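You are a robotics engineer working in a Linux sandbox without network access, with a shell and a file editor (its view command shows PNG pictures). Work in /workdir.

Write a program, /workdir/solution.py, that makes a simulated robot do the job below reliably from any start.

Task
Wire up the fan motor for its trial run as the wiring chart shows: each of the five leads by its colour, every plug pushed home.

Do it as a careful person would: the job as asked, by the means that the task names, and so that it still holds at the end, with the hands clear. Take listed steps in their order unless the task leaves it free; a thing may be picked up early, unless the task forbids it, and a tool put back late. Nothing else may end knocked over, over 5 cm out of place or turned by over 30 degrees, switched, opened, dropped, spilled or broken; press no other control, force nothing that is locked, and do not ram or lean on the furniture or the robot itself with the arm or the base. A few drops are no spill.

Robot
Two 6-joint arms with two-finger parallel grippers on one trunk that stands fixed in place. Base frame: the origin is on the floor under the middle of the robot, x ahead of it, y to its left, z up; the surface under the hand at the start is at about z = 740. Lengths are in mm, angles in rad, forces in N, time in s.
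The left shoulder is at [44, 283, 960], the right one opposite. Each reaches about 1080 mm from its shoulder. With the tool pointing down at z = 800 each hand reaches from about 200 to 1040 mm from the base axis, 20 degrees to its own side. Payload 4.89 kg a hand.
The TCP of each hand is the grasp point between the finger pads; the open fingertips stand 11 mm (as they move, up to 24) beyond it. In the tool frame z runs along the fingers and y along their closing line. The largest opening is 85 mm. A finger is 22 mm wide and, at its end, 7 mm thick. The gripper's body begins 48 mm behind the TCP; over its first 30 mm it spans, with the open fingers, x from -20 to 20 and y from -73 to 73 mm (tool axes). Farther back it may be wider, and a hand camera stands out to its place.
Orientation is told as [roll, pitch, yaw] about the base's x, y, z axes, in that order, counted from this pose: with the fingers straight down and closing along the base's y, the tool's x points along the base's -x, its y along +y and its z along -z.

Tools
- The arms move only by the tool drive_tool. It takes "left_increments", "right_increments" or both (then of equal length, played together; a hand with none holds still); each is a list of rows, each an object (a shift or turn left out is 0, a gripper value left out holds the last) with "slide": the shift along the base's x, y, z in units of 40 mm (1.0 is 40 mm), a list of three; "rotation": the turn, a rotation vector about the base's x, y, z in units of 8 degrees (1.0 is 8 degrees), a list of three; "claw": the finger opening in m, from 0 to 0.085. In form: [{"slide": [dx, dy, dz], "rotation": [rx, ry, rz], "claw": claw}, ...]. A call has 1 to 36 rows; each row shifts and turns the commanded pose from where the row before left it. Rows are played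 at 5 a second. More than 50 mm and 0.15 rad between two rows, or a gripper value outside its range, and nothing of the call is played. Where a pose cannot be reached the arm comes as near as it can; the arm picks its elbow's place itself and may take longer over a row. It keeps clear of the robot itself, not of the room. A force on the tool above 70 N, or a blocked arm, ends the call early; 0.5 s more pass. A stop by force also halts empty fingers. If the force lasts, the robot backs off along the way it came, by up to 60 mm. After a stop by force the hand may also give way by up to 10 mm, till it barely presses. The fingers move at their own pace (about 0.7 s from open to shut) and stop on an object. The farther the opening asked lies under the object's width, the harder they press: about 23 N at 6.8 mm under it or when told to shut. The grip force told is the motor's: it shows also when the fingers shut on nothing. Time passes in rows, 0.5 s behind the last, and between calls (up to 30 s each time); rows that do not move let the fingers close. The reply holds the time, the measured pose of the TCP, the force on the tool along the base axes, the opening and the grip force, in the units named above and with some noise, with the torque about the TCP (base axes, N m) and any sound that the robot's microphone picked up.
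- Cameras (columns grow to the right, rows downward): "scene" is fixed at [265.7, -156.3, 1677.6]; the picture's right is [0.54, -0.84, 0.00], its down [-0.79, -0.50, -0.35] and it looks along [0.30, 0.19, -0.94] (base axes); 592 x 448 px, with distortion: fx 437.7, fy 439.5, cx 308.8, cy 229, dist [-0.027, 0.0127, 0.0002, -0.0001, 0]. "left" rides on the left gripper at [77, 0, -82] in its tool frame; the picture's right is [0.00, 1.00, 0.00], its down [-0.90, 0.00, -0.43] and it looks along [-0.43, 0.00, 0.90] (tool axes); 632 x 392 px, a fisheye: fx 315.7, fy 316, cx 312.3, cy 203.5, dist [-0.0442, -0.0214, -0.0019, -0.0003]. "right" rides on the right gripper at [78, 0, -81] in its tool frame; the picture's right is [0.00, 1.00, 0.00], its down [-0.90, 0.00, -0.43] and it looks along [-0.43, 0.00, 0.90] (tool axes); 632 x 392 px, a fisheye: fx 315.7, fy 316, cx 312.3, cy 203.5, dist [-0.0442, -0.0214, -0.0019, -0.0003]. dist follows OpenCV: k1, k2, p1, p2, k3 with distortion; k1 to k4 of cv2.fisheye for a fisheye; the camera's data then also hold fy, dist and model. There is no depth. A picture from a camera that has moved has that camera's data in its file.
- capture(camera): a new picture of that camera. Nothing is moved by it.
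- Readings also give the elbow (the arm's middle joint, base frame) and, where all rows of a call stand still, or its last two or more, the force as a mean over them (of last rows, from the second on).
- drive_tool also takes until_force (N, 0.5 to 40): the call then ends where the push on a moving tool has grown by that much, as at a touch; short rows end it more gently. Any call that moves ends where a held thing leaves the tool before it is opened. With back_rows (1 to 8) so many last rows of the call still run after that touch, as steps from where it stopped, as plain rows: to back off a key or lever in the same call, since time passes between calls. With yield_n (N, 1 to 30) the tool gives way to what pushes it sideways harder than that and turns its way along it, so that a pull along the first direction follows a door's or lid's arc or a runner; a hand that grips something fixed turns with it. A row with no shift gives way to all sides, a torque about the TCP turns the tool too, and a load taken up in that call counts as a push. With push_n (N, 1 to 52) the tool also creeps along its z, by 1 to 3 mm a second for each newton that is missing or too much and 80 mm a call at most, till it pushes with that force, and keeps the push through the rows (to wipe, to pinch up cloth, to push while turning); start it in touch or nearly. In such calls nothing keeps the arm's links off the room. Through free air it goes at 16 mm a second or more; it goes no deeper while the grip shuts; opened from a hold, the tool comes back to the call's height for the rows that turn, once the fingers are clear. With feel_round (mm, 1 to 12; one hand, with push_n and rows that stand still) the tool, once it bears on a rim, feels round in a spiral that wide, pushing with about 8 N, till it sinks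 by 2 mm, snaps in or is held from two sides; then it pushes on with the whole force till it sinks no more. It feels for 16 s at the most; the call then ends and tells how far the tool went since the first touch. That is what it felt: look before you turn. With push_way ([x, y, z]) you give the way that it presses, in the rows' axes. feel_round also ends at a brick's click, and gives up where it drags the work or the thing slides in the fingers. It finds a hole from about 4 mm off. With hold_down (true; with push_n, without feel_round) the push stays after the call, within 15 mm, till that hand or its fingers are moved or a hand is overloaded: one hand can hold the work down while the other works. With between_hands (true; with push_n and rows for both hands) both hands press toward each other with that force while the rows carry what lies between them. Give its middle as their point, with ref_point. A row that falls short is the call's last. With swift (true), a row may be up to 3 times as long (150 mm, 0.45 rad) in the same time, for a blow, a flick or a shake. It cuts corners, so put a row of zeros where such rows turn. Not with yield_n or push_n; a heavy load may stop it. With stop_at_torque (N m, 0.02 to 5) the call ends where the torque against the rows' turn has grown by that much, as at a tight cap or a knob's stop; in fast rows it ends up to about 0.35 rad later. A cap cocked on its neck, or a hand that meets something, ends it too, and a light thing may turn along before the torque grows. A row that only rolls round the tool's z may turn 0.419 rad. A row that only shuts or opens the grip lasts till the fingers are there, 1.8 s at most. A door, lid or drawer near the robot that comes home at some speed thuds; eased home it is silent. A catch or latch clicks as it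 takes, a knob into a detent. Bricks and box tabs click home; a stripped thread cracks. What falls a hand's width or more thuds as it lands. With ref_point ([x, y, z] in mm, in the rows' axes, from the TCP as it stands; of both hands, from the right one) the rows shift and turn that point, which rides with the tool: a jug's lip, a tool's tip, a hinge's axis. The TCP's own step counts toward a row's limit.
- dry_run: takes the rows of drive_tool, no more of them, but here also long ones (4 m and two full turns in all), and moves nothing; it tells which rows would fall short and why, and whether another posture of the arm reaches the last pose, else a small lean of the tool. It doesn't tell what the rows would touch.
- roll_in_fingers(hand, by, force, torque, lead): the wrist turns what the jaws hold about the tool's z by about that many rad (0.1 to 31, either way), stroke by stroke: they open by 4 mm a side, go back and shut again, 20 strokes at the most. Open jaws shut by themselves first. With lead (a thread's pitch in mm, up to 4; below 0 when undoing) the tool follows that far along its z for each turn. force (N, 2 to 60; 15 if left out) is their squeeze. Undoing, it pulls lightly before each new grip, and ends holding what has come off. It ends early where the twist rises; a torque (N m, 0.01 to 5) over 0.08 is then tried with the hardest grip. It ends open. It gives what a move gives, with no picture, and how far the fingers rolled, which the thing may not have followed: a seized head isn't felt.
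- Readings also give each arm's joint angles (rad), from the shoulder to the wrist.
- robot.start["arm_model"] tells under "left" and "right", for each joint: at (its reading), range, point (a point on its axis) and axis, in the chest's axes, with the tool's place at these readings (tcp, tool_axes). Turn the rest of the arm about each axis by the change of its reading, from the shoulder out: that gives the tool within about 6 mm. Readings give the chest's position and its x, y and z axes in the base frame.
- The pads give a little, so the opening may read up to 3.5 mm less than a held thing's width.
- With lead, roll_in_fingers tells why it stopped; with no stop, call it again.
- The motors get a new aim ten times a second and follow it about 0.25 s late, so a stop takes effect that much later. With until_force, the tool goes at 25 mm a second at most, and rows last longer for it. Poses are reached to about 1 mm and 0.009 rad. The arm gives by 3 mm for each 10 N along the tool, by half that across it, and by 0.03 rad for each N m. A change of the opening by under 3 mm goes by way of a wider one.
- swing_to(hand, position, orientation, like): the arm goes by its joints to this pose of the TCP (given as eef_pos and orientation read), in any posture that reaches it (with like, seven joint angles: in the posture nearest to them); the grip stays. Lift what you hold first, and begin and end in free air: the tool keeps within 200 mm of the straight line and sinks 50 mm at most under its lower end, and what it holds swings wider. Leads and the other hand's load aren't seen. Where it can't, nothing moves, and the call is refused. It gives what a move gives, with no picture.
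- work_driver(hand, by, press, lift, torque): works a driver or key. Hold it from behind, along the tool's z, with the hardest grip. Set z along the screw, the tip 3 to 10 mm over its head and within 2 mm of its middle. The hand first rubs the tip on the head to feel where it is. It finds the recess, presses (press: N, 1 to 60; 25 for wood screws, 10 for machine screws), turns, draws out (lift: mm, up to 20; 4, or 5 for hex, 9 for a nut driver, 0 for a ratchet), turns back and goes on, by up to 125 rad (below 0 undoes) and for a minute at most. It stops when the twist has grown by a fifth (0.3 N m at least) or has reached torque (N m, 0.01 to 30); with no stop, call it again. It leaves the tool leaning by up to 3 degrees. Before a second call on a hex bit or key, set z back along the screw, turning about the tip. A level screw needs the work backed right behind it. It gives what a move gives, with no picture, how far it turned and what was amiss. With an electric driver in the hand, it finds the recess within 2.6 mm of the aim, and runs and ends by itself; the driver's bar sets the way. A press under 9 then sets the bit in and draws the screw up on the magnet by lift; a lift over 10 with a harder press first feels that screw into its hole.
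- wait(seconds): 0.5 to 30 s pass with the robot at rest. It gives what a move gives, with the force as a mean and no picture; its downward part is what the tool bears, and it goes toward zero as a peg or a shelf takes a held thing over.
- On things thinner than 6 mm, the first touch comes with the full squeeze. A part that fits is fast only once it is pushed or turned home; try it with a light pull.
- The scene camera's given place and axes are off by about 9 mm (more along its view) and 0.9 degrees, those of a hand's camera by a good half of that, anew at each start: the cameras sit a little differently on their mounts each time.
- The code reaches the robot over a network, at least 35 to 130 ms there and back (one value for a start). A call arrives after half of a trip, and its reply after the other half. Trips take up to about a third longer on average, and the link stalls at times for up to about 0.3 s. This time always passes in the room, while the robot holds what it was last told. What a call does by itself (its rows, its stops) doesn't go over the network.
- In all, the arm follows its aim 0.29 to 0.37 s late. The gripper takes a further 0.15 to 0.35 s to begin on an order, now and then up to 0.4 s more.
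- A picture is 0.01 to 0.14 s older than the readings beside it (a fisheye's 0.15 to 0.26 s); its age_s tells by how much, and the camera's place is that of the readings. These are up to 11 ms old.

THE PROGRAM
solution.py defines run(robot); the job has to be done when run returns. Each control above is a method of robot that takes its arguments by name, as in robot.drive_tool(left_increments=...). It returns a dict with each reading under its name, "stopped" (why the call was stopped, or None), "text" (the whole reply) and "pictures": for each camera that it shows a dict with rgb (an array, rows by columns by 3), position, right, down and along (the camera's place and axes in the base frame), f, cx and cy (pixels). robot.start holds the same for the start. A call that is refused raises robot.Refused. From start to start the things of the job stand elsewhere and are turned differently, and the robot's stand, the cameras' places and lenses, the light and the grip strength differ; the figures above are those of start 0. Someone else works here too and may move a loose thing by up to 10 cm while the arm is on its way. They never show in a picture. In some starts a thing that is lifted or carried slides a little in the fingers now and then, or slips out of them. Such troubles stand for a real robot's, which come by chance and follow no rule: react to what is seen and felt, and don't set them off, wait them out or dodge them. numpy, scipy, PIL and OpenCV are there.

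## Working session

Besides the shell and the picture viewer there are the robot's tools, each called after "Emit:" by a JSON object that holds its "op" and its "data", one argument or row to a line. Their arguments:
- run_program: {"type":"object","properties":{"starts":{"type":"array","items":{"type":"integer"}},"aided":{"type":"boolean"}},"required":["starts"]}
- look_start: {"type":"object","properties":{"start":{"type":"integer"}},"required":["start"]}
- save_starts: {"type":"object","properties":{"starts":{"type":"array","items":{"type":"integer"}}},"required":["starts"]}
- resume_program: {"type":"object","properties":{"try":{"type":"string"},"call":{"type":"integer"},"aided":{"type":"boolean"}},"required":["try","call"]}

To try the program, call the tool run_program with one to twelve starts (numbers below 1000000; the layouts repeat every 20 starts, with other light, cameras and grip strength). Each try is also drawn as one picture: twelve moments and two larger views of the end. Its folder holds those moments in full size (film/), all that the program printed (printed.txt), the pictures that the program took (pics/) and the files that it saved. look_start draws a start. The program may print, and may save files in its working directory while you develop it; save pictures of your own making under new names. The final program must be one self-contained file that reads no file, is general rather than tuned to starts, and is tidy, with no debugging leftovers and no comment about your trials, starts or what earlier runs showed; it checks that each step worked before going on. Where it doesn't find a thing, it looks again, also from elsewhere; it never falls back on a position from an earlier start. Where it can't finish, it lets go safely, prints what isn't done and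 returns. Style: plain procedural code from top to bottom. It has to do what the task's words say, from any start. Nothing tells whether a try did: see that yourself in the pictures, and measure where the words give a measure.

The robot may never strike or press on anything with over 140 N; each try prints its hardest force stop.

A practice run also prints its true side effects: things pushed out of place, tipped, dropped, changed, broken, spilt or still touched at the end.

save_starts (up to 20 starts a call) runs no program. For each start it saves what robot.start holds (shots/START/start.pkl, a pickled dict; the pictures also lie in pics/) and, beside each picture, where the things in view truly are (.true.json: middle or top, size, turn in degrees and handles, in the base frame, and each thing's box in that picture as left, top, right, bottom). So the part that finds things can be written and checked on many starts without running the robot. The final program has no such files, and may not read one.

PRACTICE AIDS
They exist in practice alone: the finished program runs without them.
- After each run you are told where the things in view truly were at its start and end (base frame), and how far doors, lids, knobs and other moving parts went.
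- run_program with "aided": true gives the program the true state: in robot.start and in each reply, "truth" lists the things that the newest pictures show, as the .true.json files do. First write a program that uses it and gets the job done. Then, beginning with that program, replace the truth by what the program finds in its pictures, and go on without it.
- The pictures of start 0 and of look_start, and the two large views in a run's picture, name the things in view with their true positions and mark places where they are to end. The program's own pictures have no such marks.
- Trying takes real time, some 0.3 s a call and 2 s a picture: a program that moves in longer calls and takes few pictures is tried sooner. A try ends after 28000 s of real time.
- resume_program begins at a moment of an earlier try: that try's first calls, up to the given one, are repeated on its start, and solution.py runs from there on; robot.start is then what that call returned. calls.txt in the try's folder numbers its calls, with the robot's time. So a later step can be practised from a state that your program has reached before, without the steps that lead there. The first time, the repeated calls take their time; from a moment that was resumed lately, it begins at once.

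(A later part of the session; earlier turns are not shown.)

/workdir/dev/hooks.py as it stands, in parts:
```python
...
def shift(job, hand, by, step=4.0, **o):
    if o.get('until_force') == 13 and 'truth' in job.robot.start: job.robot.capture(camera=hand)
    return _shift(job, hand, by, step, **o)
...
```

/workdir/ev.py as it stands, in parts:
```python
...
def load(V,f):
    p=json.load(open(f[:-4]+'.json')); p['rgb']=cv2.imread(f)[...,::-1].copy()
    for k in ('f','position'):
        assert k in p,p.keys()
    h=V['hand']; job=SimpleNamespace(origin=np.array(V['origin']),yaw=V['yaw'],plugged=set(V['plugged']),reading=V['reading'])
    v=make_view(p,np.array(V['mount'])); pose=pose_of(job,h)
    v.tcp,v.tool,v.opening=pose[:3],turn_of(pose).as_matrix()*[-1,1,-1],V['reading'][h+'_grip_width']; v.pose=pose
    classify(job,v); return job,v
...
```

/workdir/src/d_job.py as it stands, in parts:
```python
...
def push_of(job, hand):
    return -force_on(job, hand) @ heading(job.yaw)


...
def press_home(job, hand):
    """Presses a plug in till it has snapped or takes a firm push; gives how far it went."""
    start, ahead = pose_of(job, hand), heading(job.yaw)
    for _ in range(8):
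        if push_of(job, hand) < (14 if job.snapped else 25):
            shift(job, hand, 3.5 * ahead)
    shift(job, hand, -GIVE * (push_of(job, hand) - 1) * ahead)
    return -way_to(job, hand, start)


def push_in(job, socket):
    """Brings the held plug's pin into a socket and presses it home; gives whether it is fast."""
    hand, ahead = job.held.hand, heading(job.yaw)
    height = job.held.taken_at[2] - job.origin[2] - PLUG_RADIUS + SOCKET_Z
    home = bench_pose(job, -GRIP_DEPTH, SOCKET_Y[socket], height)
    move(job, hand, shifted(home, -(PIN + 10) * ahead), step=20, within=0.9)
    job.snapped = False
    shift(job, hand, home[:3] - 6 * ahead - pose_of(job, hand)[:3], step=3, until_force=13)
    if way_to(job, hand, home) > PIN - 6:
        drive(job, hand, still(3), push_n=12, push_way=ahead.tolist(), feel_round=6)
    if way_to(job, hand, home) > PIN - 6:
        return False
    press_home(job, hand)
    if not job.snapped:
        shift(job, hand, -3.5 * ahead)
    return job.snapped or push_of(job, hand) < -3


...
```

Emit:
{"op": "run_program", "data": {
  "starts": [21,22,26,27,28,29,30,31,32,33,34,35],
  "aided": true
}}

```text
start 21: the program ran to its end; ended at 645 s after 385 calls; force stops 0; side effects: none; picture: runs/016_start21/film.png
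truly, at the start (base frame, mm): red lead middle [561.0, 168.0, 743.0]; red plug middle [670.0, 187.0, 746.0], turned -95.0 degrees; red plug middle [665.0, 131.0, 746.0], turned -95.0 degrees; yellow lead middle [603.0, -91.0, 747.0]; yellow plug middle [701.0, -41.0, 746.0], turned -74.0 degrees; yellow plug middle [716.0, -95.0, 746.0], turned -74.0 degrees; black lead middle [600.0, 292.0, 743.0]; black plug middle [705.0, 329.0, 746.0], turned -85.0 degrees; black plug middle [710.0, 274.0, 746.0], turned -85.0 degrees; blue lead middle [535.0, -112.0, 743.0]; blue plug middle [642.0, -142.0, 746.0], turned -120.0 degrees; blue plug middle [614.0, -190.0, 746.0], turned -120.0 degrees; white lead middle [604.0, -21.0, 743.0]; white plug middle [683.0, 57.0, 746.0], turned -60.0 degrees; white plug middle [711.0, 8.0, 746.0], turned -60.0 degrees; short fan blade middle [670.0, 481.0, 748.0], turned 0.0 degrees
truly, at the end (base frame, mm): red lead middle [661.0, 244.0, 761.0]; red plug middle [759.0, 196.0, 782.0], turned -90.0 degrees; red plug middle [759.0, 320.0, 782.0], turned -90.0 degrees; yellow lead middle [662.0, 174.0, 764.0]; yellow plug middle [759.0, 268.0, 782.0], turned -90.0 degrees; yellow plug middle [759.0, 72.0, 782.0], turned -90.0 degrees; black lead middle [656.0, 84.0, 760.0]; black plug middle [759.0, 144.0, 782.0], turned -90.0 degrees; black plug middle [759.0, 20.0, 782.0], turned -90.0 degrees; blue lead middle [656.0, -95.0, 760.0]; blue plug middle [759.0, -32.0, 782.0], turned -90.0 degrees; blue plug middle [759.0, -156.0, 782.0], turned -90.0 degrees; white lead middle [656.0, -149.0, 761.0]; white plug middle [759.0, -84.0, 782.0], turned -90.0 degrees; white plug middle [759.0, -208.0, 782.0], turned -90.0 degrees; red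 bearing middle [560.0, -565.0, 745.0], turned -90.0 degrees
All five leads are plugged home as the chart shows.
sim 644.8 real 1030 calls 385

start 22: the program ran to its end; ended at 673 s after 406 calls; force stops 0; side effects: none; picture: runs/016_start22/film.png
truly, at the start (base frame, mm): red lead middle [557.0, 156.0, 743.0]; red plug middle [668.0, 157.0, 746.0], turned -105.0 degrees; red plug middle [654.0, 102.0, 746.0], turned -105.0 degrees; yellow lead middle [541.0, -116.0, 743.0]; yellow plug middle [638.0, -61.0, 746.0], turned -76.0 degrees; yellow plug middle [652.0, -116.0, 746.0], turned -76.0 degrees; black lead middle [563.0, 275.0, 743.0]; black plug middle [668.0, 312.0, 746.0], turned -86.0 degrees; black plug middle [672.0, 256.0, 746.0], turned -86.0 degrees; blue lead middle [471.0, -272.0, 743.0]; blue plug middle [562.0, -208.0, 746.0], turned -70.0 degrees; blue plug middle [581.0, -261.0, 746.0], turned -70.0 degrees; white lead middle [537.0, 18.0, 743.0]; white plug middle [647.0, 33.0, 746.0], turned -97.0 degrees; white plug middle [640.0, -23.0, 746.0], turned -97.0 degrees; wound stator middle [550.0, -445.0, 811.0], turned -90.0 degrees
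truly, at the end (base frame, mm): red lead middle [615.0, 183.0, 763.0]; red plug middle [709.0, 146.0, 782.0], turned -90.0 degrees; red plug middle [709.0, 270.0, 782.0], turned -90.0 degrees; yellow lead middle [616.0, 110.0, 766.0]; yellow plug middle [709.0, 22.0, 782.0], turned -90.0 degrees; yellow plug middle [709.0, 218.0, 782.0], turned -90.0 degrees; black lead middle [606.0, 34.0, 760.0]; black plug middle [709.0, 94.0, 782.0], turned -90.0 degrees; black plug middle [709.0, -30.0, 782.0], turned -90.0 degrees; blue lead middle [606.0, -145.0, 761.0]; blue plug middle [709.0, -82.0, 782.0], turned -90.0 degrees; blue plug middle [709.0, -206.0, 782.0], turned -90.0 degrees; white lead middle [606.0, -197.0, 761.0]; white plug middle [709.0, -134.0, 782.0], turned -90.0 degrees; white plug middle [709.0, -258.0, 782.0], turned -90.0 degrees; blue bearing middle [505.0, -550.0, 745.0], turned -90.0 degrees
All five leads are plugged home as the chart shows.
sim 672.6 real 1078 calls 406

start 26: the program ran to its end; ended at 655 s after 402 calls; force stops 0; side effects: none; picture: runs/016_start26/film.png
truly, at the start (base frame, mm): red lead middle [493.0, 78.0, 744.0]; red plug middle [582.0, 146.0, 746.0], turned -66.0 degrees; red plug middle [602.0, 93.0, 747.0], turned -67.0 degrees; yellow lead middle [542.0, -108.0, 743.0]; yellow plug middle [645.0, -66.0, 746.0], turned -82.0 degrees; yellow plug middle [652.0, -121.0, 746.0], turned -82.0 degrees; black lead middle [467.0, 222.0, 743.0]; black plug middle [558.0, 285.0, 746.0], turned -70.0 degrees; black plug middle [577.0, 232.0, 746.0], turned -70.0 degrees; blue lead middle [510.0, -228.0, 743.0]; blue plug middle [618.0, -200.0, 746.0], turned -89.0 degrees; blue plug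 middle [618.0, -256.0, 746.0], turned -89.0 degrees; white lead middle [531.0, 18.0, 744.0]; white plug middle [641.0, 32.0, 746.0], turned -96.0 degrees; white plug middle [635.0, -21.0, 746.0], turned -98.0 degrees; wiring chart middle [888.0, 99.0, 873.0], turned -90.0 degrees
truly, at the end (base frame, mm): red lead middle [613.0, 187.0, 760.0]; red plug middle [709.0, 146.0, 782.0], turned -90.0 degrees; red plug middle [709.0, 270.0, 782.0], turned -90.0 degrees; yellow lead middle [615.0, 112.0, 763.0]; yellow plug middle [709.0, 22.0, 782.0], turned -90.0 degrees; yellow plug middle [709.0, 218.0, 782.0], turned -90.0 degrees; black lead middle [606.0, 34.0, 760.0]; black plug middle [709.0, 94.0, 782.0], turned -90.0 degrees; black plug middle [709.0, -30.0, 782.0], turned -90.0 degrees; blue lead middle [622.0, -136.0, 761.0]; blue plug middle [709.0, -206.0, 782.0], turned -90.0 degrees; blue plug middle [709.0, -82.0, 782.0], turned -90.0 degrees; white lead middle [606.0, -197.0, 761.0]; white plug middle [709.0, -134.0, 782.0], turned -90.0 degrees; white plug middle [709.0, -258.0, 782.0], turned -90.0 degrees; blue bearing middle [505.0, -550.0, 745.0], turned -90.0 degrees
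All five leads are plugged home as the chart shows.
sim 655.1 real 1048 calls 402

start 27: the program ran to its end; ended at 633 s after 386 calls; force stops 0; side effects: none; picture: runs/016_start27/film.png
truly, at the start (base frame, mm): red lead middle [507.0, 88.0, 743.0]; red plug middle [609.0, 131.0, 746.0], turned -82.0 degrees; red plug middle [617.0, 76.0, 746.0], turned -82.0 degrees; yellow lead middle [496.0, -129.0, 743.0]; yellow plug middle [602.0, -98.0, 746.0], turned -89.0 degrees; yellow plug middle [604.0, -154.0, 746.0], turned -89.0 degrees; black lead middle [530.0, 338.0, 743.0]; black plug middle [634.0, 300.0, 746.0], turned -125.0 degrees; black plug middle [602.0, 254.0, 746.0], turned -125.0 degrees; blue lead middle [550.0, -203.0, 743.0]; blue plug middle [665.0, -208.0, 746.0], turned -118.0 degrees; blue plug middle [639.0, -257.0, 746.0], turned -118.0 degrees; white lead middle [544.0, -26.0, 743.0]; white plug middle [649.0, 11.0, 746.0], turned -85.0 degrees; white plug middle [653.0, -45.0, 746.0], turned -85.0 degrees; wound stator middle [550.0, -445.0, 811.0], turned -90.0 degrees
truly, at the end (base frame, mm): red lead middle [607.0, 212.0, 759.0]; red plug middle [709.0, 270.0, 782.0], turned -90.0 degrees; red plug middle [709.0, 146.0, 782.0], turned -90.0 degrees; yellow lead middle [612.0, 122.0, 763.0]; yellow plug middle [709.0, 218.0, 782.0], turned -90.0 degrees; yellow plug middle [709.0, 22.0, 782.0], turned -90.0 degrees; black lead middle [606.0, 34.0, 760.0]; black plug middle [709.0, 94.0, 782.0], turned -90.0 degrees; black plug middle [709.0, -30.0, 782.0], turned -90.0 degrees; blue lead middle [608.0, -158.0, 761.0]; blue plug middle [709.0, -82.0, 782.0], turned -90.0 degrees; blue plug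 middle [709.0, -206.0, 782.0], turned -90.0 degrees; white lead middle [606.0, -200.0, 761.0]; white plug middle [709.0, -134.0, 782.0], turned -90.0 degrees; white plug middle [709.0, -258.0, 782.0], turned -90.0 degrees; blue bearing middle [505.0, -550.0, 745.0], turned -90.0 degrees
All five leads are plugged home as the chart shows.
sim 633.1 real 1018 calls 386

start 28: the program ran to its end; ended at 688 s after 397 calls; force stops 0; side effects: none; picture: runs/016_start28/film.png
truly, at the start (base frame, mm): red lead middle [491.0, 139.0, 743.0]; red plug middle [579.0, 212.0, 746.0], turned -62.0 degrees; red plug middle [594.0, 163.0, 747.0], turned -61.0 degrees; yellow lead middle [551.0, -65.0, 743.0]; yellow plug middle [662.0, -67.0, 746.0], turned -106.0 degrees; yellow plug middle [647.0, -120.0, 746.0], turned -106.0 degrees; black lead middle [551.0, 362.0, 743.0]; black plug middle [662.0, 354.0, 746.0], turned -109.0 degrees; black plug middle [643.0, 301.0, 746.0], turned -109.0 degrees; blue lead middle [467.0, -201.0, 743.0]; blue plug middle [571.0, -162.0, 746.0], turned -84.0 degrees; blue plug middle [577.0, -218.0, 746.0], turned -84.0 degrees; white lead middle [539.0, 88.0, 744.0]; white plug middle [647.0, 96.0, 746.0], turned -101.0 degrees; white plug middle [642.0, 43.0, 746.0], turned -99.0 degrees; short fan blade middle [620.0, 481.0, 748.0], turned 0.0 degrees
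truly, at the end (base frame, mm): red lead middle [606.0, 260.0, 758.0]; red plug middle [709.0, 320.0, 782.0], turned -90.0 degrees; red plug middle [708.0, 196.0, 782.0], turned -90.0 degrees; yellow lead middle [613.0, 172.0, 763.0]; yellow plug middle [709.0, 268.0, 782.0], turned -90.0 degrees; yellow plug middle [709.0, 72.0, 782.0], turned -90.0 degrees; black lead middle [606.0, 82.0, 760.0]; black plug middle [709.0, 144.0, 782.0], turned -90.0 degrees; black plug middle [709.0, 20.0, 782.0], turned -90.0 degrees; blue lead middle [629.0, -83.0, 760.0]; blue plug middle [709.0, -156.0, 782.0], turned -90.0 degrees; blue plug middle [709.0, -32.0, 782.0], turned -90.0 degrees; white lead middle [606.0, -148.0, 760.0]; white plug middle [709.0, -84.0, 782.0], turned -90.0 degrees; white plug middle [709.0, -208.0, 782.0], turned -90.0 degrees; red bearing middle [510.0, -565.0, 745.0], turned -90.0 degrees
All five leads are plugged home as the chart shows.
sim 688.2 real 1121 calls 397

start 29: the program ran to its end; ended at 654 s after 392 calls; force stops 0; side effects: none; picture: runs/016_start29/film.png
truly, at the start (base frame, mm): red lead middle [549.0, 147.0, 743.0]; red plug middle [659.0, 132.0, 746.0], turned -112.0 degrees; red plug middle [638.0, 80.0, 746.0], turned -112.0 degrees; yellow lead middle [509.0, -163.0, 743.0]; yellow plug middle [596.0, -94.0, 746.0], turned -66.0 degrees; yellow plug middle [618.0, -145.0, 746.0], turned -66.0 degrees; black lead middle [542.0, 286.0, 743.0]; black plug middle [653.0, 280.0, 746.0], turned -108.0 degrees; black plug middle [636.0, 226.0, 746.0], turned -108.0 degrees; blue lead middle [570.0, -338.0, 743.0]; blue plug middle [653.0, -265.0, 746.0], turned -63.0 degrees; blue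 plug middle [679.0, -315.0, 746.0], turned -63.0 degrees; white lead middle [522.0, 16.0, 743.0]; white plug middle [633.0, 26.0, 746.0], turned -100.0 degrees; white plug middle [623.0, -29.0, 746.0], turned -100.0 degrees; short fan blade middle [620.0, 431.0, 748.0], turned 0.0 degrees
truly, at the end (base frame, mm): red lead middle [607.0, 212.0, 759.0]; red plug middle [709.0, 270.0, 782.0], turned -90.0 degrees; red plug middle [709.0, 146.0, 782.0], turned -90.0 degrees; yellow lead middle [613.0, 123.0, 763.0]; yellow plug middle [709.0, 218.0, 782.0], turned -90.0 degrees; yellow plug middle [709.0, 22.0, 782.0], turned -90.0 degrees; black lead middle [606.0, 34.0, 760.0]; black plug middle [709.0, 94.0, 782.0], turned -90.0 degrees; black plug middle [709.0, -30.0, 782.0], turned -90.0 degrees; blue lead middle [606.0, -145.0, 760.0]; blue plug middle [709.0, -82.0, 782.0], turned -90.0 degrees; blue plug middle [709.0, -206.0, 782.0], turned -90.0 degrees; white lead middle [606.0, -196.0, 760.0]; white plug middle [709.0, -134.0, 782.0], turned -90.0 degrees; white plug middle [709.0, -258.0, 782.0], turned -90.0 degrees; blue bearing middle [505.0, -550.0, 745.0], turned -90.0 degrees
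All five leads are plugged home as the chart shows.
sim 653.6 real 1040 calls 392

start 30: the program ran to its end; ended at 682 s after 390 calls; force stops 0; side effects: none; picture: runs/016_start30/film.png
truly, at the start (base frame, mm): red lead middle [515.0, 109.0, 743.0]; red plug middle [625.0, 124.0, 746.0], turned -97.0 degrees; red plug middle [619.0, 69.0, 746.0], turned -97.0 degrees; yellow lead middle [540.0, -91.0, 743.0]; yellow plug middle [650.0, -73.0, 746.0], turned -96.0 degrees; yellow plug middle [644.0, -129.0, 746.0], turned -96.0 degrees; black lead middle [437.0, 242.0, 743.0]; black plug middle [546.0, 260.0, 746.0], turned -95.0 degrees; black plug middle [541.0, 204.0, 746.0], turned -95.0 degrees; blue lead middle [491.0, -274.0, 743.0]; blue plug middle [592.0, -227.0, 746.0], turned -80.0 degrees; blue plug middle [602.0, -282.0, 746.0], turned -80.0 degrees; white lead middle [514.0, 2.0, 743.0]; white plug middle [623.0, 26.0, 746.0], turned -93.0 degrees; white plug middle [620.0, -30.0, 746.0], turned -93.0 degrees; short fan blade middle [620.0, 431.0, 748.0], turned 0.0 degrees
truly, at the end (base frame, mm): red lead middle [607.0, 210.0, 758.0]; red plug middle [709.0, 270.0, 782.0], turned -90.0 degrees; red plug middle [709.0, 146.0, 782.0], turned -90.0 degrees; yellow lead middle [613.0, 124.0, 763.0]; yellow plug middle [709.0, 218.0, 782.0], turned -90.0 degrees; yellow plug middle [709.0, 22.0, 782.0], turned -90.0 degrees; black lead middle [606.0, 34.0, 760.0]; black plug middle [709.0, 94.0, 782.0], turned -90.0 degrees; black plug middle [709.0, -30.0, 782.0], turned -90.0 degrees; blue lead middle [618.0, -139.0, 761.0]; blue plug middle [709.0, -206.0, 782.0], turned -90.0 degrees; blue plug middle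 [709.0, -82.0, 782.0], turned -90.0 degrees; white lead middle [620.0, -189.0, 762.0]; white plug middle [709.0, -258.0, 782.0], turned -90.0 degrees; white plug middle [709.0, -134.0, 782.0], turned -90.0 degrees; blue bearing middle [505.0, -550.0, 745.0], turned -90.0 degrees
All five leads are plugged home as the chart shows.
sim 681.7 real 1041 calls 390

start 31: the program ran to its end; ended at 650 s after 396 calls; force stops 0; side effects: none; picture: runs/016_start31/film.png
truly, at the start (base frame, mm): red lead middle [507.0, 160.0, 744.0]; red plug middle [614.0, 190.0, 747.0], turned -88.0 degrees; red plug middle [616.0, 131.0, 746.0], turned -92.0 degrees; yellow lead middle [596.0, -39.0, 743.0]; yellow plug middle [702.0, -7.0, 746.0], turned -89.0 degrees; yellow plug middle [704.0, -63.0, 746.0], turned -88.0 degrees; black lead middle [535.0, 233.0, 743.0]; black plug middle [605.0, 320.0, 746.0], turned -53.0 degrees; black plug middle [638.0, 275.0, 746.0], turned -53.0 degrees; blue lead middle [599.0, -194.0, 743.0]; blue plug middle [710.0, -194.0, 746.0], turned -104.0 degrees; blue plug middle [696.0, -248.0, 746.0], turned -104.0 degrees; white lead middle [592.0, 87.0, 743.0]; white plug middle [703.0, 117.0, 746.0], turned -98.0 degrees; white plug middle [695.0, 62.0, 746.0], turned -98.0 degrees; wound stator middle [600.0, -395.0, 811.0], turned -90.0 degrees
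truly, at the end (base frame, mm): red lead middle [657.0, 261.0, 759.0]; red plug middle [759.0, 320.0, 782.0], turned -90.0 degrees; red plug middle [759.0, 196.0, 782.0], turned -90.0 degrees; yellow lead middle [663.0, 174.0, 763.0]; yellow plug middle [759.0, 268.0, 782.0], turned -90.0 degrees; yellow plug middle [759.0, 72.0, 782.0], turned -90.0 degrees; black lead middle [656.0, 84.0, 760.0]; black plug middle [759.0, 144.0, 782.0], turned -90.0 degrees; black plug middle [759.0, 20.0, 782.0], turned -90.0 degrees; blue lead middle [671.0, -87.0, 761.0]; blue plug middle [759.0, -156.0, 782.0], turned -90.0 degrees; blue plug middle [759.0, -32.0, 782.0], turned -90.0 degrees; white lead middle [657.0, -158.0, 761.0]; white plug middle [759.0, -84.0, 782.0], turned -90.0 degrees; white plug middle [759.0, -208.0, 782.0], turned -90.0 degrees; red bearing middle [560.0, -565.0, 745.0], turned -90.0 degrees
All five leads are plugged home as the chart shows.
sim 649.9 real 1011 calls 396

start 32: the program ran to its end; ended at 638 s after 385 calls; force stops 0; side effects: none; picture: runs/016_start32/film.png
truly, at the start (base frame, mm): red lead middle [526.0, 153.0, 743.0]; red plug middle [634.0, 126.0, 747.0], turned -115.0 degrees; red plug middle [606.0, 78.0, 746.0], turned -118.0 degrees; yellow lead middle [565.0, -178.0, 743.0]; yellow plug middle [672.0, -147.0, 746.0], turned -89.0 degrees; yellow plug middle [673.0, -203.0, 746.0], turned -89.0 degrees; black lead middle [562.0, 186.0, 744.0]; black plug middle [638.0, 263.0, 746.0], turned -62.0 degrees; black plug middle [671.0, 217.0, 746.0], turned -60.0 degrees; blue lead middle [521.0, -289.0, 743.0]; blue plug middle [622.0, -243.0, 746.0], turned -80.0 degrees; blue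 plug middle [631.0, -299.0, 746.0], turned -80.0 degrees; white lead middle [505.0, -97.0, 743.0]; white plug middle [594.0, -31.0, 746.0], turned -68.0 degrees; white plug middle [615.0, -83.0, 746.0], turned -68.0 degrees; short fan blade middle [620.0, 381.0, 748.0], turned 0.0 degrees
truly, at the end (base frame, mm): red lead middle [607.0, 159.0, 758.0]; red plug middle [709.0, 220.0, 782.0], turned -90.0 degrees; red plug middle [709.0, 96.0, 782.0], turned -90.0 degrees; yellow lead middle [616.0, 61.0, 763.0]; yellow plug middle [709.0, -28.0, 782.0], turned -90.0 degrees; yellow plug middle [709.0, 168.0, 782.0], turned -90.0 degrees; black lead middle [607.0, -19.0, 760.0]; black plug middle [709.0, 44.0, 782.0], turned -90.0 degrees; black plug middle [709.0, -80.0, 782.0], turned -90.0 degrees; blue lead middle [606.0, -195.0, 760.0]; blue plug middle [709.0, -132.0, 782.0], turned -90.0 degrees; blue plug middle [709.0, -256.0, 782.0], turned -90.0 degrees; white lead middle [606.0, -247.0, 760.0]; white plug middle [709.0, -184.0, 782.0], turned -90.0 degrees; white plug middle [709.0, -308.0, 782.0], turned -90.0 degrees; wound stator middle [550.0, -495.0, 811.0], turned -90.0 degrees
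All five leads are plugged home as the chart shows.
sim 638.4 real 992 calls 385

start 33: the program ran to its end; ended at 668 s after 387 calls; force stops 0; side effects: none; picture: runs/016_start33/film.png
truly, at the start (base frame, mm): red lead middle [462.0, 70.0, 744.0]; red plug middle [548.0, 139.0, 746.0], turned -64.0 degrees; red plug middle [571.0, 88.0, 747.0], turned -69.0 degrees; yellow lead middle [481.0, -73.0, 743.0]; yellow plug middle [590.0, -54.0, 746.0], turned -95.0 degrees; yellow plug middle [585.0, -110.0, 746.0], turned -95.0 degrees; black lead middle [566.0, 308.0, 743.0]; black plug middle [677.0, 311.0, 746.0], turned -103.0 degrees; black plug middle [664.0, 256.0, 746.0], turned -103.0 degrees; blue lead middle [513.0, -301.0, 743.0]; blue plug middle [590.0, -222.0, 746.0], turned -59.0 degrees; blue plug middle [619.0, -270.0, 746.0], turned -59.0 degrees; white lead middle [512.0, 18.0, 743.0]; white plug middle [618.0, 40.0, 746.0], turned -98.0 degrees; white plug middle [621.0, -19.0, 746.0], turned -93.0 degrees; short fan blade middle [620.0, 431.0, 748.0], turned 0.0 degrees
truly, at the end (base frame, mm): red lead middle [612.0, 187.0, 763.0]; red plug middle [709.0, 146.0, 782.0], turned -90.0 degrees; red plug middle [709.0, 270.0, 782.0], turned -90.0 degrees; yellow lead middle [612.0, 123.0, 765.0]; yellow plug middle [709.0, 218.0, 782.0], turned -90.0 degrees; yellow plug middle [709.0, 22.0, 782.0], turned -90.0 degrees; black lead middle [606.0, 34.0, 760.0]; black plug middle [709.0, 94.0, 782.0], turned -90.0 degrees; black plug middle [709.0, -30.0, 782.0], turned -90.0 degrees; blue lead middle [618.0, -138.0, 761.0]; blue plug middle [709.0, -206.0, 782.0], turned -90.0 degrees; blue plug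 middle [709.0, -82.0, 782.0], turned -90.0 degrees; white lead middle [606.0, -197.0, 760.0]; white plug middle [709.0, -134.0, 782.0], turned -90.0 degrees; white plug middle [709.0, -258.0, 782.0], turned -90.0 degrees; blue bearing middle [505.0, -550.0, 745.0], turned -90.0 degrees
All five leads are plugged home as the chart shows.
sim 667.7 real 1045 calls 387

start 34: the program ran to its end; ended at 825 s after 464 calls; force stops 0; side effects: none; picture: runs/016_start34/film.png
truly, at the start (base frame, mm): red lead middle [613.0, 175.0, 743.0]; red plug middle [721.0, 198.0, 746.0], turned -93.0 degrees; red plug middle [719.0, 142.0, 746.0], turned -93.0 degrees; yellow lead middle [600.0, -30.0, 743.0]; yellow plug middle [709.0, -14.0, 746.0], turned -96.0 degrees; yellow plug middle [703.0, -69.0, 746.0], turned -96.0 degrees; black lead middle [652.0, 263.0, 743.0]; black plug middle [759.0, 291.0, 746.0], turned -90.0 degrees; black plug middle [759.0, 235.0, 746.0], turned -90.0 degrees; blue lead middle [565.0, -193.0, 743.0]; blue plug middle [667.0, -148.0, 746.0], turned -81.0 degrees; blue plug middle [676.0, -204.0, 746.0], turned -81.0 degrees; white lead middle [610.0, 82.0, 743.0]; white plug middle [720.0, 91.0, 746.0], turned -100.0 degrees; white plug middle [711.0, 36.0, 746.0], turned -100.0 degrees; wound stator middle [650.0, -395.0, 811.0], turned -90.0 degrees
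truly, at the end (base frame, mm): red lead middle [706.0, 260.0, 758.0]; red plug middle [809.0, 320.0, 782.0], turned -90.0 degrees; red plug middle [808.0, 196.0, 782.0], turned -90.0 degrees; yellow lead middle [713.0, 170.0, 763.0]; yellow plug middle [808.0, 72.0, 782.0], turned -90.0 degrees; yellow plug middle [809.0, 268.0, 782.0], turned -90.0 degrees; black lead middle [706.0, 80.0, 760.0]; black plug middle [809.0, 144.0, 782.0], turned -90.0 degrees; black plug middle [809.0, 20.0, 782.0], turned -90.0 degrees; blue lead middle [728.0, -83.0, 760.0]; blue plug middle [809.0, -156.0, 782.0], turned -90.0 degrees; blue plug middle [809.0, -32.0, 782.0], turned -90.0 degrees; white lead middle [706.0, -146.0, 760.0]; white plug middle [809.0, -84.0, 782.0], turned -90.0 degrees; white plug middle [809.0, -208.0, 782.0], turned -90.0 degrees; red bearing middle [610.0, -565.0, 745.0], turned -90.0 degrees
Trouble: the yellow plug did not go into regulator OUT.
All five leads are plugged home as the chart shows.
sim 824.7 real 1236 calls 464

start 35: the program ran to its end; ended at 695 s after 419 calls; force stops 0; side effects: none; picture: runs/016_start35/film.png
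truly, at the start (base frame, mm): red lead middle [599.0, -27.0, 744.0]; red plug middle [672.0, 58.0, 746.0], turned -57.0 degrees; red plug middle [708.0, 2.0, 747.0], turned -60.0 degrees; yellow lead middle [603.0, -151.0, 743.0]; yellow plug middle [713.0, -167.0, 746.0], turned -113.0 degrees; yellow plug middle [691.0, -219.0, 746.0], turned -113.0 degrees; black lead middle [527.0, 149.0, 743.0]; black plug middle [626.0, 200.0, 746.0], turned -77.0 degrees; black plug middle [638.0, 145.0, 746.0], turned -77.0 degrees; blue lead middle [607.0, -261.0, 743.0]; blue plug middle [718.0, -271.0, 746.0], turned -110.0 degrees; blue plug middle [699.0, -324.0, 746.0], turned -110.0 degrees; white lead middle [598.0, -42.0, 744.0]; white plug middle [709.0, -48.0, 747.0], turned -108.0 degrees; white plug middle [691.0, -106.0, 746.0], turned -110.0 degrees; wound stator middle [600.0, -545.0, 811.0], turned -90.0 degrees
truly, at the end (base frame, mm): red lead middle [683.0, 90.0, 760.0]; red plug middle [759.0, 46.0, 782.0], turned -90.0 degrees; red plug middle [759.0, 170.0, 782.0], turned -90.0 degrees; yellow lead middle [669.0, 8.0, 763.0]; yellow plug middle [759.0, -78.0, 782.0], turned -90.0 degrees; yellow plug middle [759.0, 118.0, 782.0], turned -90.0 degrees; black lead middle [656.0, -66.0, 760.0]; black plug middle [759.0, -6.0, 782.0], turned -90.0 degrees; black plug middle [759.0, -130.0, 782.0], turned -90.0 degrees; blue lead middle [667.0, -240.0, 761.0]; blue plug middle [759.0, -306.0, 782.0], turned -90.0 degrees; blue plug middle [759.0, -182.0, 782.0], turned -90.0 degrees; white lead middle [670.0, -299.0, 767.0]; white plug middle [759.0, -234.0, 782.0], turned 90.0 degrees; white plug middle [759.0, -358.0, 782.0], turned 90.0 degrees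; wound stator middle [600.0, -545.0, 811.0], turned -90.0 degrees
All five leads are plugged home as the chart shows.
sim 695.2 real 1082 calls 419
```

```bash
cd /workdir; f(){ awk -v s="> insert $2 " 'index($0,s){n=1} n&&n++<'$3' {print}' runs/016_start$1/log.txt | sed 's/^ *//' | cut -c1-150; }; f 28 2 16; echo; f 34 2 16; echo; f 34 4 16; python3 - <<'E'
import json
for r,c in (('28','red'),('34','red'),('34','yellow')):
    last=None
    for l in open(f'/workdir/runs/016_start{r}/views.jsonl'):
        v=json.loads(l); x=[(t['centre'],t['tilt']) for t in v['truth'] if t['name']==c+' plug' and t['centre'][2]>775 and t['centre'][0]>v['origin'][0]-16]
        if x and x!=last: print(r,c,v['n'],x); last=x
E
```

```text
> insert 2 #230 t=420.9
. #231 l4 p=[-44.1 140.9  63.1] yaw=-0.00 F=[-0.8, 0.6, -0.6] w=12.7   
. #232 l2 p=[-45.  140.2  62.1] yaw=0.01 F=[1.0, 0.2, 0.1] w=12.7   
T held [  5.7  -0.2 -20. ] -90.0 94
. #234 l9 p=[-24.5 140.6  60.9] yaw=0.01 F=[-4.0, 5.1, 0.4] w=12.7 {'until_force': 13}  
> press_home left #234 t=426.3
. #235 l2 p=[-22.8 140.6  61.2] yaw=0.01 F=[-11.7, 2.9, 2.8] w=12.7   
. #236 l2 p=[-20.8 140.7  61.2] yaw=0.01 F=[-17.0, 5.2, 3.7] w=12.7   
. #237 l2 p=[-17.6 140.7  61.5] yaw=0.01 F=[-16.8, 5.5, 4.6] w=12.7   ['heard: snap']
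. #238 l3 p=[-17.7 140.7  61.2] yaw=0.01 F=[0.7, 3.2, -3.2] w=12.7   
. #239 l3 p=[-17.5 139.5  61.5] yaw=0.01 F=[1.0, 0.0, -0.1] w=23.5   
> check_plug left red 2 #239 t=432.8
. #240 l4 p=[-18.9 140.5 124.3] yaw=0.00 F=[-1.0, 0.0, -0.1] w=23.5   
= find_shoulder -2.25
. #243 l2 p=[ -0.9 165.7 134.5] yaw=0.00 F=[-0.1, 1.3, -0.1] w=23.5   

> insert 2 #243 t=445.2
. #244 l4 p=[-45.1 138.6  61.5] yaw=0.00 F=[0.6, 0.8, -0.2] w=12.8   
. #245 l2 p=[-45.1 139.7  61.7] yaw=0.00 F=[0.2, 0.6, 0.2] w=12.8   
T held [  5.6   0.1 -19.6] -90.0 94
. #247 l9 p=[-23.8 139.6  60.4] yaw=0.00 F=[-4.8, 0.4, 0.1] w=12.8 {'until_force': 13}  
> press_home left #247 t=450.8
. #248 l2 p=[-23.1 140.   60.6] yaw=-0.00 F=[-13.8, -3.1, 0.4] w=12.8   
. #249 l2 p=[-21.5 139.9  60.6] yaw=-0.00 F=[-17.4, -3.3, 4.1] w=12.8   
. #250 l2 p=[-18.1 139.9  60.9] yaw=0.00 F=[-17.0, -3.7, 1.1] w=12.8   ['heard: snap']
. #251 l3 p=[-18.1 139.9  60.7] yaw=0.00 F=[-4.9, -5.1, -2.0] w=12.8   
. #252 l3 p=[-18.1 139.9  61. ] yaw=0.00 F=[0.5, -0.3, 0.8] w=24.0   
> check_plug left red 2 #252 t=458.2
. #253 l4 p=[-19.5 139.9 125.2] yaw=0.00 F=[0.6, 0.1, -0.2] w=24.0   
= find_shoulder -1.50
> scan #255 t=460.8

> insert 4 #351 t=651.1
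. #352 l4 p=[-42.8  18.   62.1] yaw=0.00 F=[-0.3, -0.3, 0.4] w=13.2   
. #353 l2 p=[-45.3  14.9  61.2] yaw=0.00 F=[-0.4, 0.1, 0.0] w=12.8   
. #354 l2 p=[-44.9  16.   61.1] yaw=0.00 F=[0.2, 0.1, 0.8] w=12.8   
T held [  7.3  -0.2 -19. ] -90.0 87
. #356 l9 p=[-34.5  15.8  61.5] yaw=0.00 F=[0.5, 0.9, 1.1] w=12.8 {'until_force': 13} stopped in row 7 (left hand): the force on the tool changed by a
. #357 l3 p=[-24.5  16.1  62.6] yaw=-0.01 F=[-0.8, -0.5, 0.3] w=12.8 {'push_n': 12, 'feel_round': 6} stopped in row 3 (left hand): it sank and bears a
> press_home left #357 t=661.0
. #358 l2 p=[-24.3  16.2  62.8] yaw=-0.01 F=[-15.1, -0.3, 4.6] w=12.8   
. #359 l2 p=[-23.8  16.3  62.8] yaw=-0.01 F=[-18.3, 1.5, 3.6] w=12.8   
. #360 l2 p=[-18.8  16.3  61.9] yaw=-0.01 F=[-17.0, 1.3, 3.4] w=12.8   ['heard: snap']
. #361 l3 p=[-18.9  16.2  61.6] yaw=-0.01 F=[-2.4, 2.7, 0.6] w=12.8   
. #362 l3 p=[-18.9  15.1  61.7] yaw=-0.01 F=[-0.7, 0.3, 0.3] w=23.7   
> check_plug left yellow 4 #362 t=667.9
. #363 l4 p=[-20.1  16.3 123.7] yaw=-0.01 F=[-1.0, -0.7, -0.4] w=23.7   
28 red 220 [([709.0, 320.0, 782.0], 90)]
28 red 242 [([709.0, 320.0, 782.0], 90), ([708.0, 196.0, 782.0], 91)]
34 red 232 [([809.0, 320.0, 782.0], 89)]
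34 red 246 [([809.0, 320.0, 782.0], 90)]
34 red 255 [([809.0, 320.0, 782.0], 90), ([808.0, 196.0, 782.0], 91)]
34 yellow 341 [([809.0, 268.0, 782.0], 91)]
34 yellow 365 [([808.0, 72.0, 782.0], 89), ([809.0, 268.0, 782.0], 90)]
```

```bash
cd /workdir && python3 - <<'E'
D='src/d_job.py'
s=open(D).read()
s=s.replace('''"""Presses a plug in till it has snapped or takes a firm push; gives how far it went."""''','''"""Presses a plug in till it takes a firm push, and eases off; gives how far it went."""''')
s=s.replace("    for _ in range(8):\n        if push_of(job, hand) < (14 if job.snapped else 25):\n            shift(job, hand, 3.5 * ahead)","    for _ in range(8):\n        if push_of(job, hand) < 25:\n            shift(job, hand, 3.5 * ahead)")
s=s.replace("        job.snapped = False\n        sunk","        sunk")
open(D,'w').write(s)
E
ls v | head -40; ls runs/016_start26/pics | head -5; python3 - <<'E'
import json,cv2,numpy as np,glob
ims=[]
for s in (0,6,13):
    f=f'/workdir/shots/{s}/pics'
    g=sorted(glob.glob(f+'/*scene.png')) or sorted(glob.glob(f'/workdir/shots/{s}/*scene.png'))
    print(g[:1])
E
```

```text
a.png
m.png
s0_left.png
s0_right.png
s0_scene.png
sc_0.png
sc_12.png
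sc_16.png
sc_4.png
sc_8.png
sc_rest.png
sh.pkl
000_left.json
000_left.png
000_right.json
000_right.png
000_scene.json
['/workdir/shots/0/pics/000_scene.png']
['/workdir/shots/6/pics/000_scene.png']
['/workdir/shots/13/pics/000_scene.png']
```

```bash
cd /workdir && python3 - <<'E'
import json,cv2,numpy as np,glob
a=cv2.imread('shots/0/pics/000_scene.png'); 
fs=sorted(glob.glob('runs/016_start26/pics/*.png')); print(fs[:8])
b=cv2.imread([f for f in fs if 'left' in f][1])
b=cv2.rotate(b,cv2.ROTATE_180)
T=json.load(open('shots/0/pics/000_scene.true.json')); T=T if isinstance(T,list) else T.get('things',T)
print([t for t in T if 'chart' in t['name']])
cv2.imwrite('v/a.png',np.hstack([cv2.resize(a,None,fx=600/448,fy=600/448),cv2.resize(b,None,fx=600/392,fy=600/392)]))
E
```

```text
['runs/016_start26/pics/000_left.png', 'runs/016_start26/pics/000_right.png', 'runs/016_start26/pics/000_scene.png', 'runs/016_start26/pics/005_left.png', 'runs/016_start26/pics/008_left.png', 'runs/016_start26/pics/013_left.png', 'runs/016_start26/pics/016_left.png', 'runs/016_start26/pics/022_right.png']
[]
```

View /workdir/v/a.png

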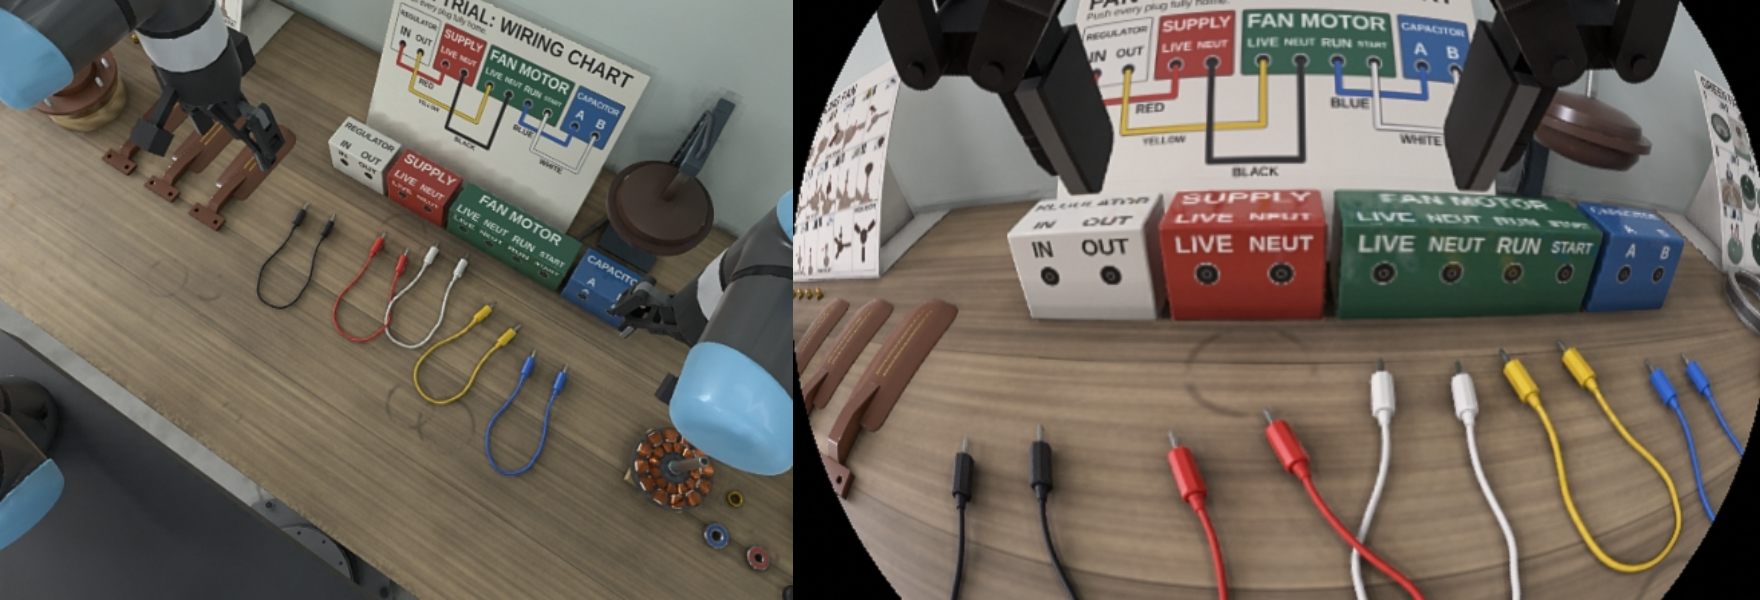

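```bash
cd /workdir && for r in runs/016_*; do echo $r takes $(grep -c "> take" $r/log.txt) feel $(grep -c "feel_round" $r/log.txt) aside $(grep -c "> set_aside" $r/log.txt) anew $(grep -c "> lay_anew" $r/log.txt) mvp $(grep -c "> move_plug" $r/log.txt) regrip $(grep -c "> grip_in" $r/log.txt) looks $(grep -c "> look_down" $r/log.txt) minscore $(grep "> take" $r/log.txt | grep -o " s0\.[0-9]*" | sort | head -1) adj $(grep "= adjust" $r/log.txt | tail -1); done; grep -E "^ ?(> (wire|take|insert|set_aside|lay_anew|move_plug|put_down|bare)|= choose_plug|!!)|  > (take|insert|put_down)|MISHAP" runs/016_start34/log.txt | cut -c1-130 | sed -n '/wire yellow/,$p' | head -24
```

```text
runs/016_start21 takes 12 feel 0 aside 2 anew 0 mvp 0 regrip 0 looks 27 minscore s0.71 adj = adjust 0.09
runs/016_start22 takes 12 feel 0 aside 2 anew 0 mvp 0 regrip 0 looks 27 minscore s0.79 adj = adjust 0.08
runs/016_start26 takes 12 feel 0 aside 2 anew 0 mvp 0 regrip 0 looks 26 minscore s0.92 adj = adjust 0.09
runs/016_start27 takes 12 feel 0 aside 2 anew 0 mvp 0 regrip 0 looks 26 minscore s0.95 adj = adjust 0.08
runs/016_start28 takes 12 feel 1 aside 2 anew 0 mvp 0 regrip 0 looks 25 minscore s0.90 adj = adjust 0.07
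runs/016_start29 takes 12 feel 0 aside 2 anew 0 mvp 0 regrip 0 looks 26 minscore s0.93 adj = adjust 0.13
runs/016_start30 takes 12 feel 0 aside 2 anew 0 mvp 0 regrip 0 looks 26 minscore s0.66 adj = adjust 0.09
runs/016_start31 takes 12 feel 0 aside 2 anew 0 mvp 0 regrip 0 looks 26 minscore s0.92 adj = adjust 0.07
runs/016_start32 takes 11 feel 0 aside 1 anew 0 mvp 0 regrip 0 looks 23 minscore s0.92 adj = adjust 0.10
runs/016_start33 takes 12 feel 0 aside 2 anew 0 mvp 0 regrip 0 looks 26 minscore s0.91 adj = adjust 0.10
runs/016_start34 takes 13 feel 2 aside 2 anew 0 mvp 0 regrip 0 looks 33 minscore s0.90 adj = adjust 0.09
runs/016_start35 takes 13 feel 0 aside 2 anew 0 mvp 1 regrip 0 looks 27 minscore s0.88 adj = adjust 0.08
> wire yellow #261 t=467.9
  > take left <yellow [-196.3 -261.6] 29d s0.98 r30/30> 0.50 #265 t=479.5
  > insert 1 #278 t=515.9
    > put_down  [720.5 268.2 766.7   0.    0.    0. ] #295 t=542.6
    !! MISHAP the yellow plug did not go into regulator OUT #298
> wire yellow #306 t=561.7
  > take left <yellow [-331.8   86.9] -119d s0.94 r30/30> -2.07 #315 t=574.0
  > insert 1 #327 t=607.5
  > take left <yellow [-367.7  120.1] -162d s0.97 r30/30> -2.83 #344 t=628.6
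  > insert 4 #351 t=651.1
> wire white #365 t=670.5
  > take right <white [-114.   -18.8] -10d s0.90 r30/10> -0.17 #384 t=700.8
  > insert 9 #395 t=729.1
  > take right <white [-330.1 -130.4] 142d s0.99 r30/30> 2.49 #409 t=746.4
  > insert 7 #417 t=767.5
```

```bash
cd /workdir && cat > t12.py <<'E'
# all logged detections against the truth: score spread of true and false ones
import json,re,glob,numpy as np
T=[];F=[]
for d in sorted(glob.glob('runs/01[56]_*')+glob.glob('runs/009_*')+glob.glob('runs/01[7-9]_*')):
    V={}
    for l in open(d+'/views.jsonl'):
        v=json.loads(l); V[v['n']]=v
    n=0
    for l in open(d+'/log.txt'):
        m=re.findall(r'#(\d+)',l)
        if m: n=int(m[0])
        if '= find_plugs' in l:
            v=V[min(k for k in V if k>n)]
            if not v['truth']: continue
            close=v['reading'][v['hand']+'_eef_pos'][2]-v['origin'][2]<125
            for c,x,y,a,s in re.findall(r'<(\w+) \[ *(\S+) +(\S+?) *\] (\S+)d s(\S+) ',l):
                p=np.array([float(x),float(y)])+v['origin'][:2]
                e=[(np.linalg.norm(np.array(t['centre'][:2])-p),t) for t in v['truth'] if t['name']==c+' plug']
                if e and min(x[0] for x in e)<13:
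                    t=min(e,key=lambda x:x[0])[1]; flip=abs((float(a)-t['yaw']-90+180)%360-180)>90
                    T.append((float(s),close,flip,c))
                else: F.append((float(s),c,round(float(x)),round(float(y)),d[5:],v['n'],close))
s=np.array([t[0] for t in T]); print(len(T),'true; below .6 .65 .7 .75:',[(s<k).sum() for k in (.6,.65,.7,.75)],'flips',[(t[0],t[3],t[1]) for t in T if t[2]])
print(len(F),'false'); 
for f in sorted(F,reverse=True)[:28]: print(f)
E
python3 t12.py
```

```text
3726 true; below .6 .65 .7 .75: [np.int64(6), np.int64(18), np.int64(40), np.int64(96)] flips [(0.96, 'white', False), (0.83, 'white', False), (0.91, 'white', False), (0.8, 'white', False), (0.88, 'white', False), (0.94, 'white', True), (0.8, 'white', False), (0.97, 'white', False), (0.84, 'white', False), (0.83, 'white', False), (0.97, 'white', False), (0.87, 'white', False), (0.82, 'white', False), (0.82, 'white', False), (0.97, 'white', False), (0.84, 'white', False), (0.99, 'blue', False), (0.99, 'blue', True), (0.83, 'white', False), (0.98, 'white', False), (0.85, 'white', False), (0.98, 'white', False), (0.85, 'white', False), (0.99, 'white', True), (0.99, 'white', False), (1.0, 'white', True), (0.99, 'red', False), (1.0, 'red', True), (0.98, 'red', False), (0.98, 'red', True), (0.88, 'red', False), (0.97, 'red', False), (0.96, 'red', False), (0.97, 'red', True), (0.87, 'red', False), (0.97, 'red', False), (0.95, 'red', False), (0.97, 'red', True), (0.86, 'red', False), (0.97, 'red', False), (0.95, 'red', False), (0.98, 'red', False), (0.98, 'red', True), (0.89, 'red', False), (0.97, 'red', False), (0.96, 'red', False), (0.97, 'red', True), (0.87, 'red', False), (0.96, 'red', False), (0.95, 'red', False), (0.97, 'red', True), (0.97, 'red', True), (0.9, 'white', False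), (0.96, 'white', True), (0.81, 'white', False), (0.99, 'white', False), (1.0, 'white', True), (0.61, 'red', False), (0.9, 'white', False), (0.8, 'yellow', False), (0.97, 'white', False), (0.91, 'white', False), (0.95, 'white', False), (0.85, 'white', False), (0.95, 'white', False), (0.99, 'white', True), (0.9, 'white', False), (0.97, 'white', False), (0.9, 'white', False), (0.91, 'white', False), (0.97, 'white', False), (0.9, 'white', False), (0.97, 'white', False), (0.91, 'white', False), (0.99, 'white', True), (0.99, 'white', False), (0.99, 'white', True), (0.98, 'white', False), (0.95, 'white', False), (0.96, 'white', False), (0.95, 'white', False), (0.98, 'white', False), (0.98, 'white', False), (0.82, 'white', True), (0.97, 'white', False), (0.96, 'white', False), (0.97, 'white', False), (0.96, 'white', False), (0.91, 'white', False), (0.96, 'white', False), (0.95, 'white', False), (0.97, 'white', False), (0.95, 'white', False), (0.99, 'white', False), (0.99, 'white', False), (0.99, 'white', True), (0.97, 'white', True), (0.99, 'white', False), (1.0, 'white', True), (0.97, 'white', False), (0.93, 'white', False), (0.98, 'white', False), (0.9, 'white', False), (0.97, 'white', False), (0.98, 'white', True), (0.96, 'white', False), (0.97, 'white', False), (0.89, 'white', False), (0.91, 'white', False), (0.96, 'white', False), (0.98, 'white', False), (0.89, 'white', False), (0.99, 'white', False), (0.9, 'white', False), (0.99, 'white', True), (0.99, 'white', False), (1.0, 'white', True), (0.99, 'white', False), (0.99, 'white', True)]
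68 false
(0.87, 'yellow', -396, -485, '009_start9', 347, False)
(0.8, 'white', -408, -482, '009_start7', 316, False)
(0.79, 'yellow', -90, -118, '009_start15', 36, False)
(0.76, 'yellow', -406, -481, '009_start15', 393, False)
(0.76, 'black', -526, 163, '009_start15', 437, True)
(0.73, 'black', -97, 202, '015_start25', 142, False)
(0.72, 'black', -160, 219, '009_start6', 39, True)
(0.68, 'yellow', -402, -482, '009_start13', 298, False)
(0.67, 'white', -70, -190, '009_start15', 517, False)
(0.66, 'black', -113, 256, '015_start25', 39, True)
(0.65, 'white', -70, -190, '009_start15', 328, False)
(0.65, 'white', -70, -191, '009_start15', 652, False)
(0.64, 'yellow', -398, -478, '009_start6', 475, False)
(0.64, 'yellow', -405, -486, '009_start15', 411, False)
(0.64, 'white', -70, -191, '009_start15', 357, False)
(0.64, 'white', -121, -159, '009_start16', 213, False)
(0.64, 'red', -413, 490, '009_start9', 290, False)
(0.63, 'yellow', -261, -379, '016_start22', 76, False)
(0.63, 'yellow', -269, -166, '009_start7', 81, False)
(0.63, 'yellow', -405, -480, '009_start15', 683, False)
(0.63, 'yellow', -441, -400, '009_start9', 164, False)
(0.63, 'white', -69, -192, '009_start15', 407, False)
(0.62, 'yellow', -146, -169, '009_start9', 32, False)
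(0.62, 'yellow', -266, -365, '015_start22', 135, False)
(0.62, 'yellow', -413, -444, '009_start15', 686, False)
(0.61, 'yellow', -136, -137, '009_start6', 52, False)
(0.61, 'yellow', -452, -387, '009_start13', 161, False)
(0.61, 'white', -69, -191, '009_start15', 618, False)
```

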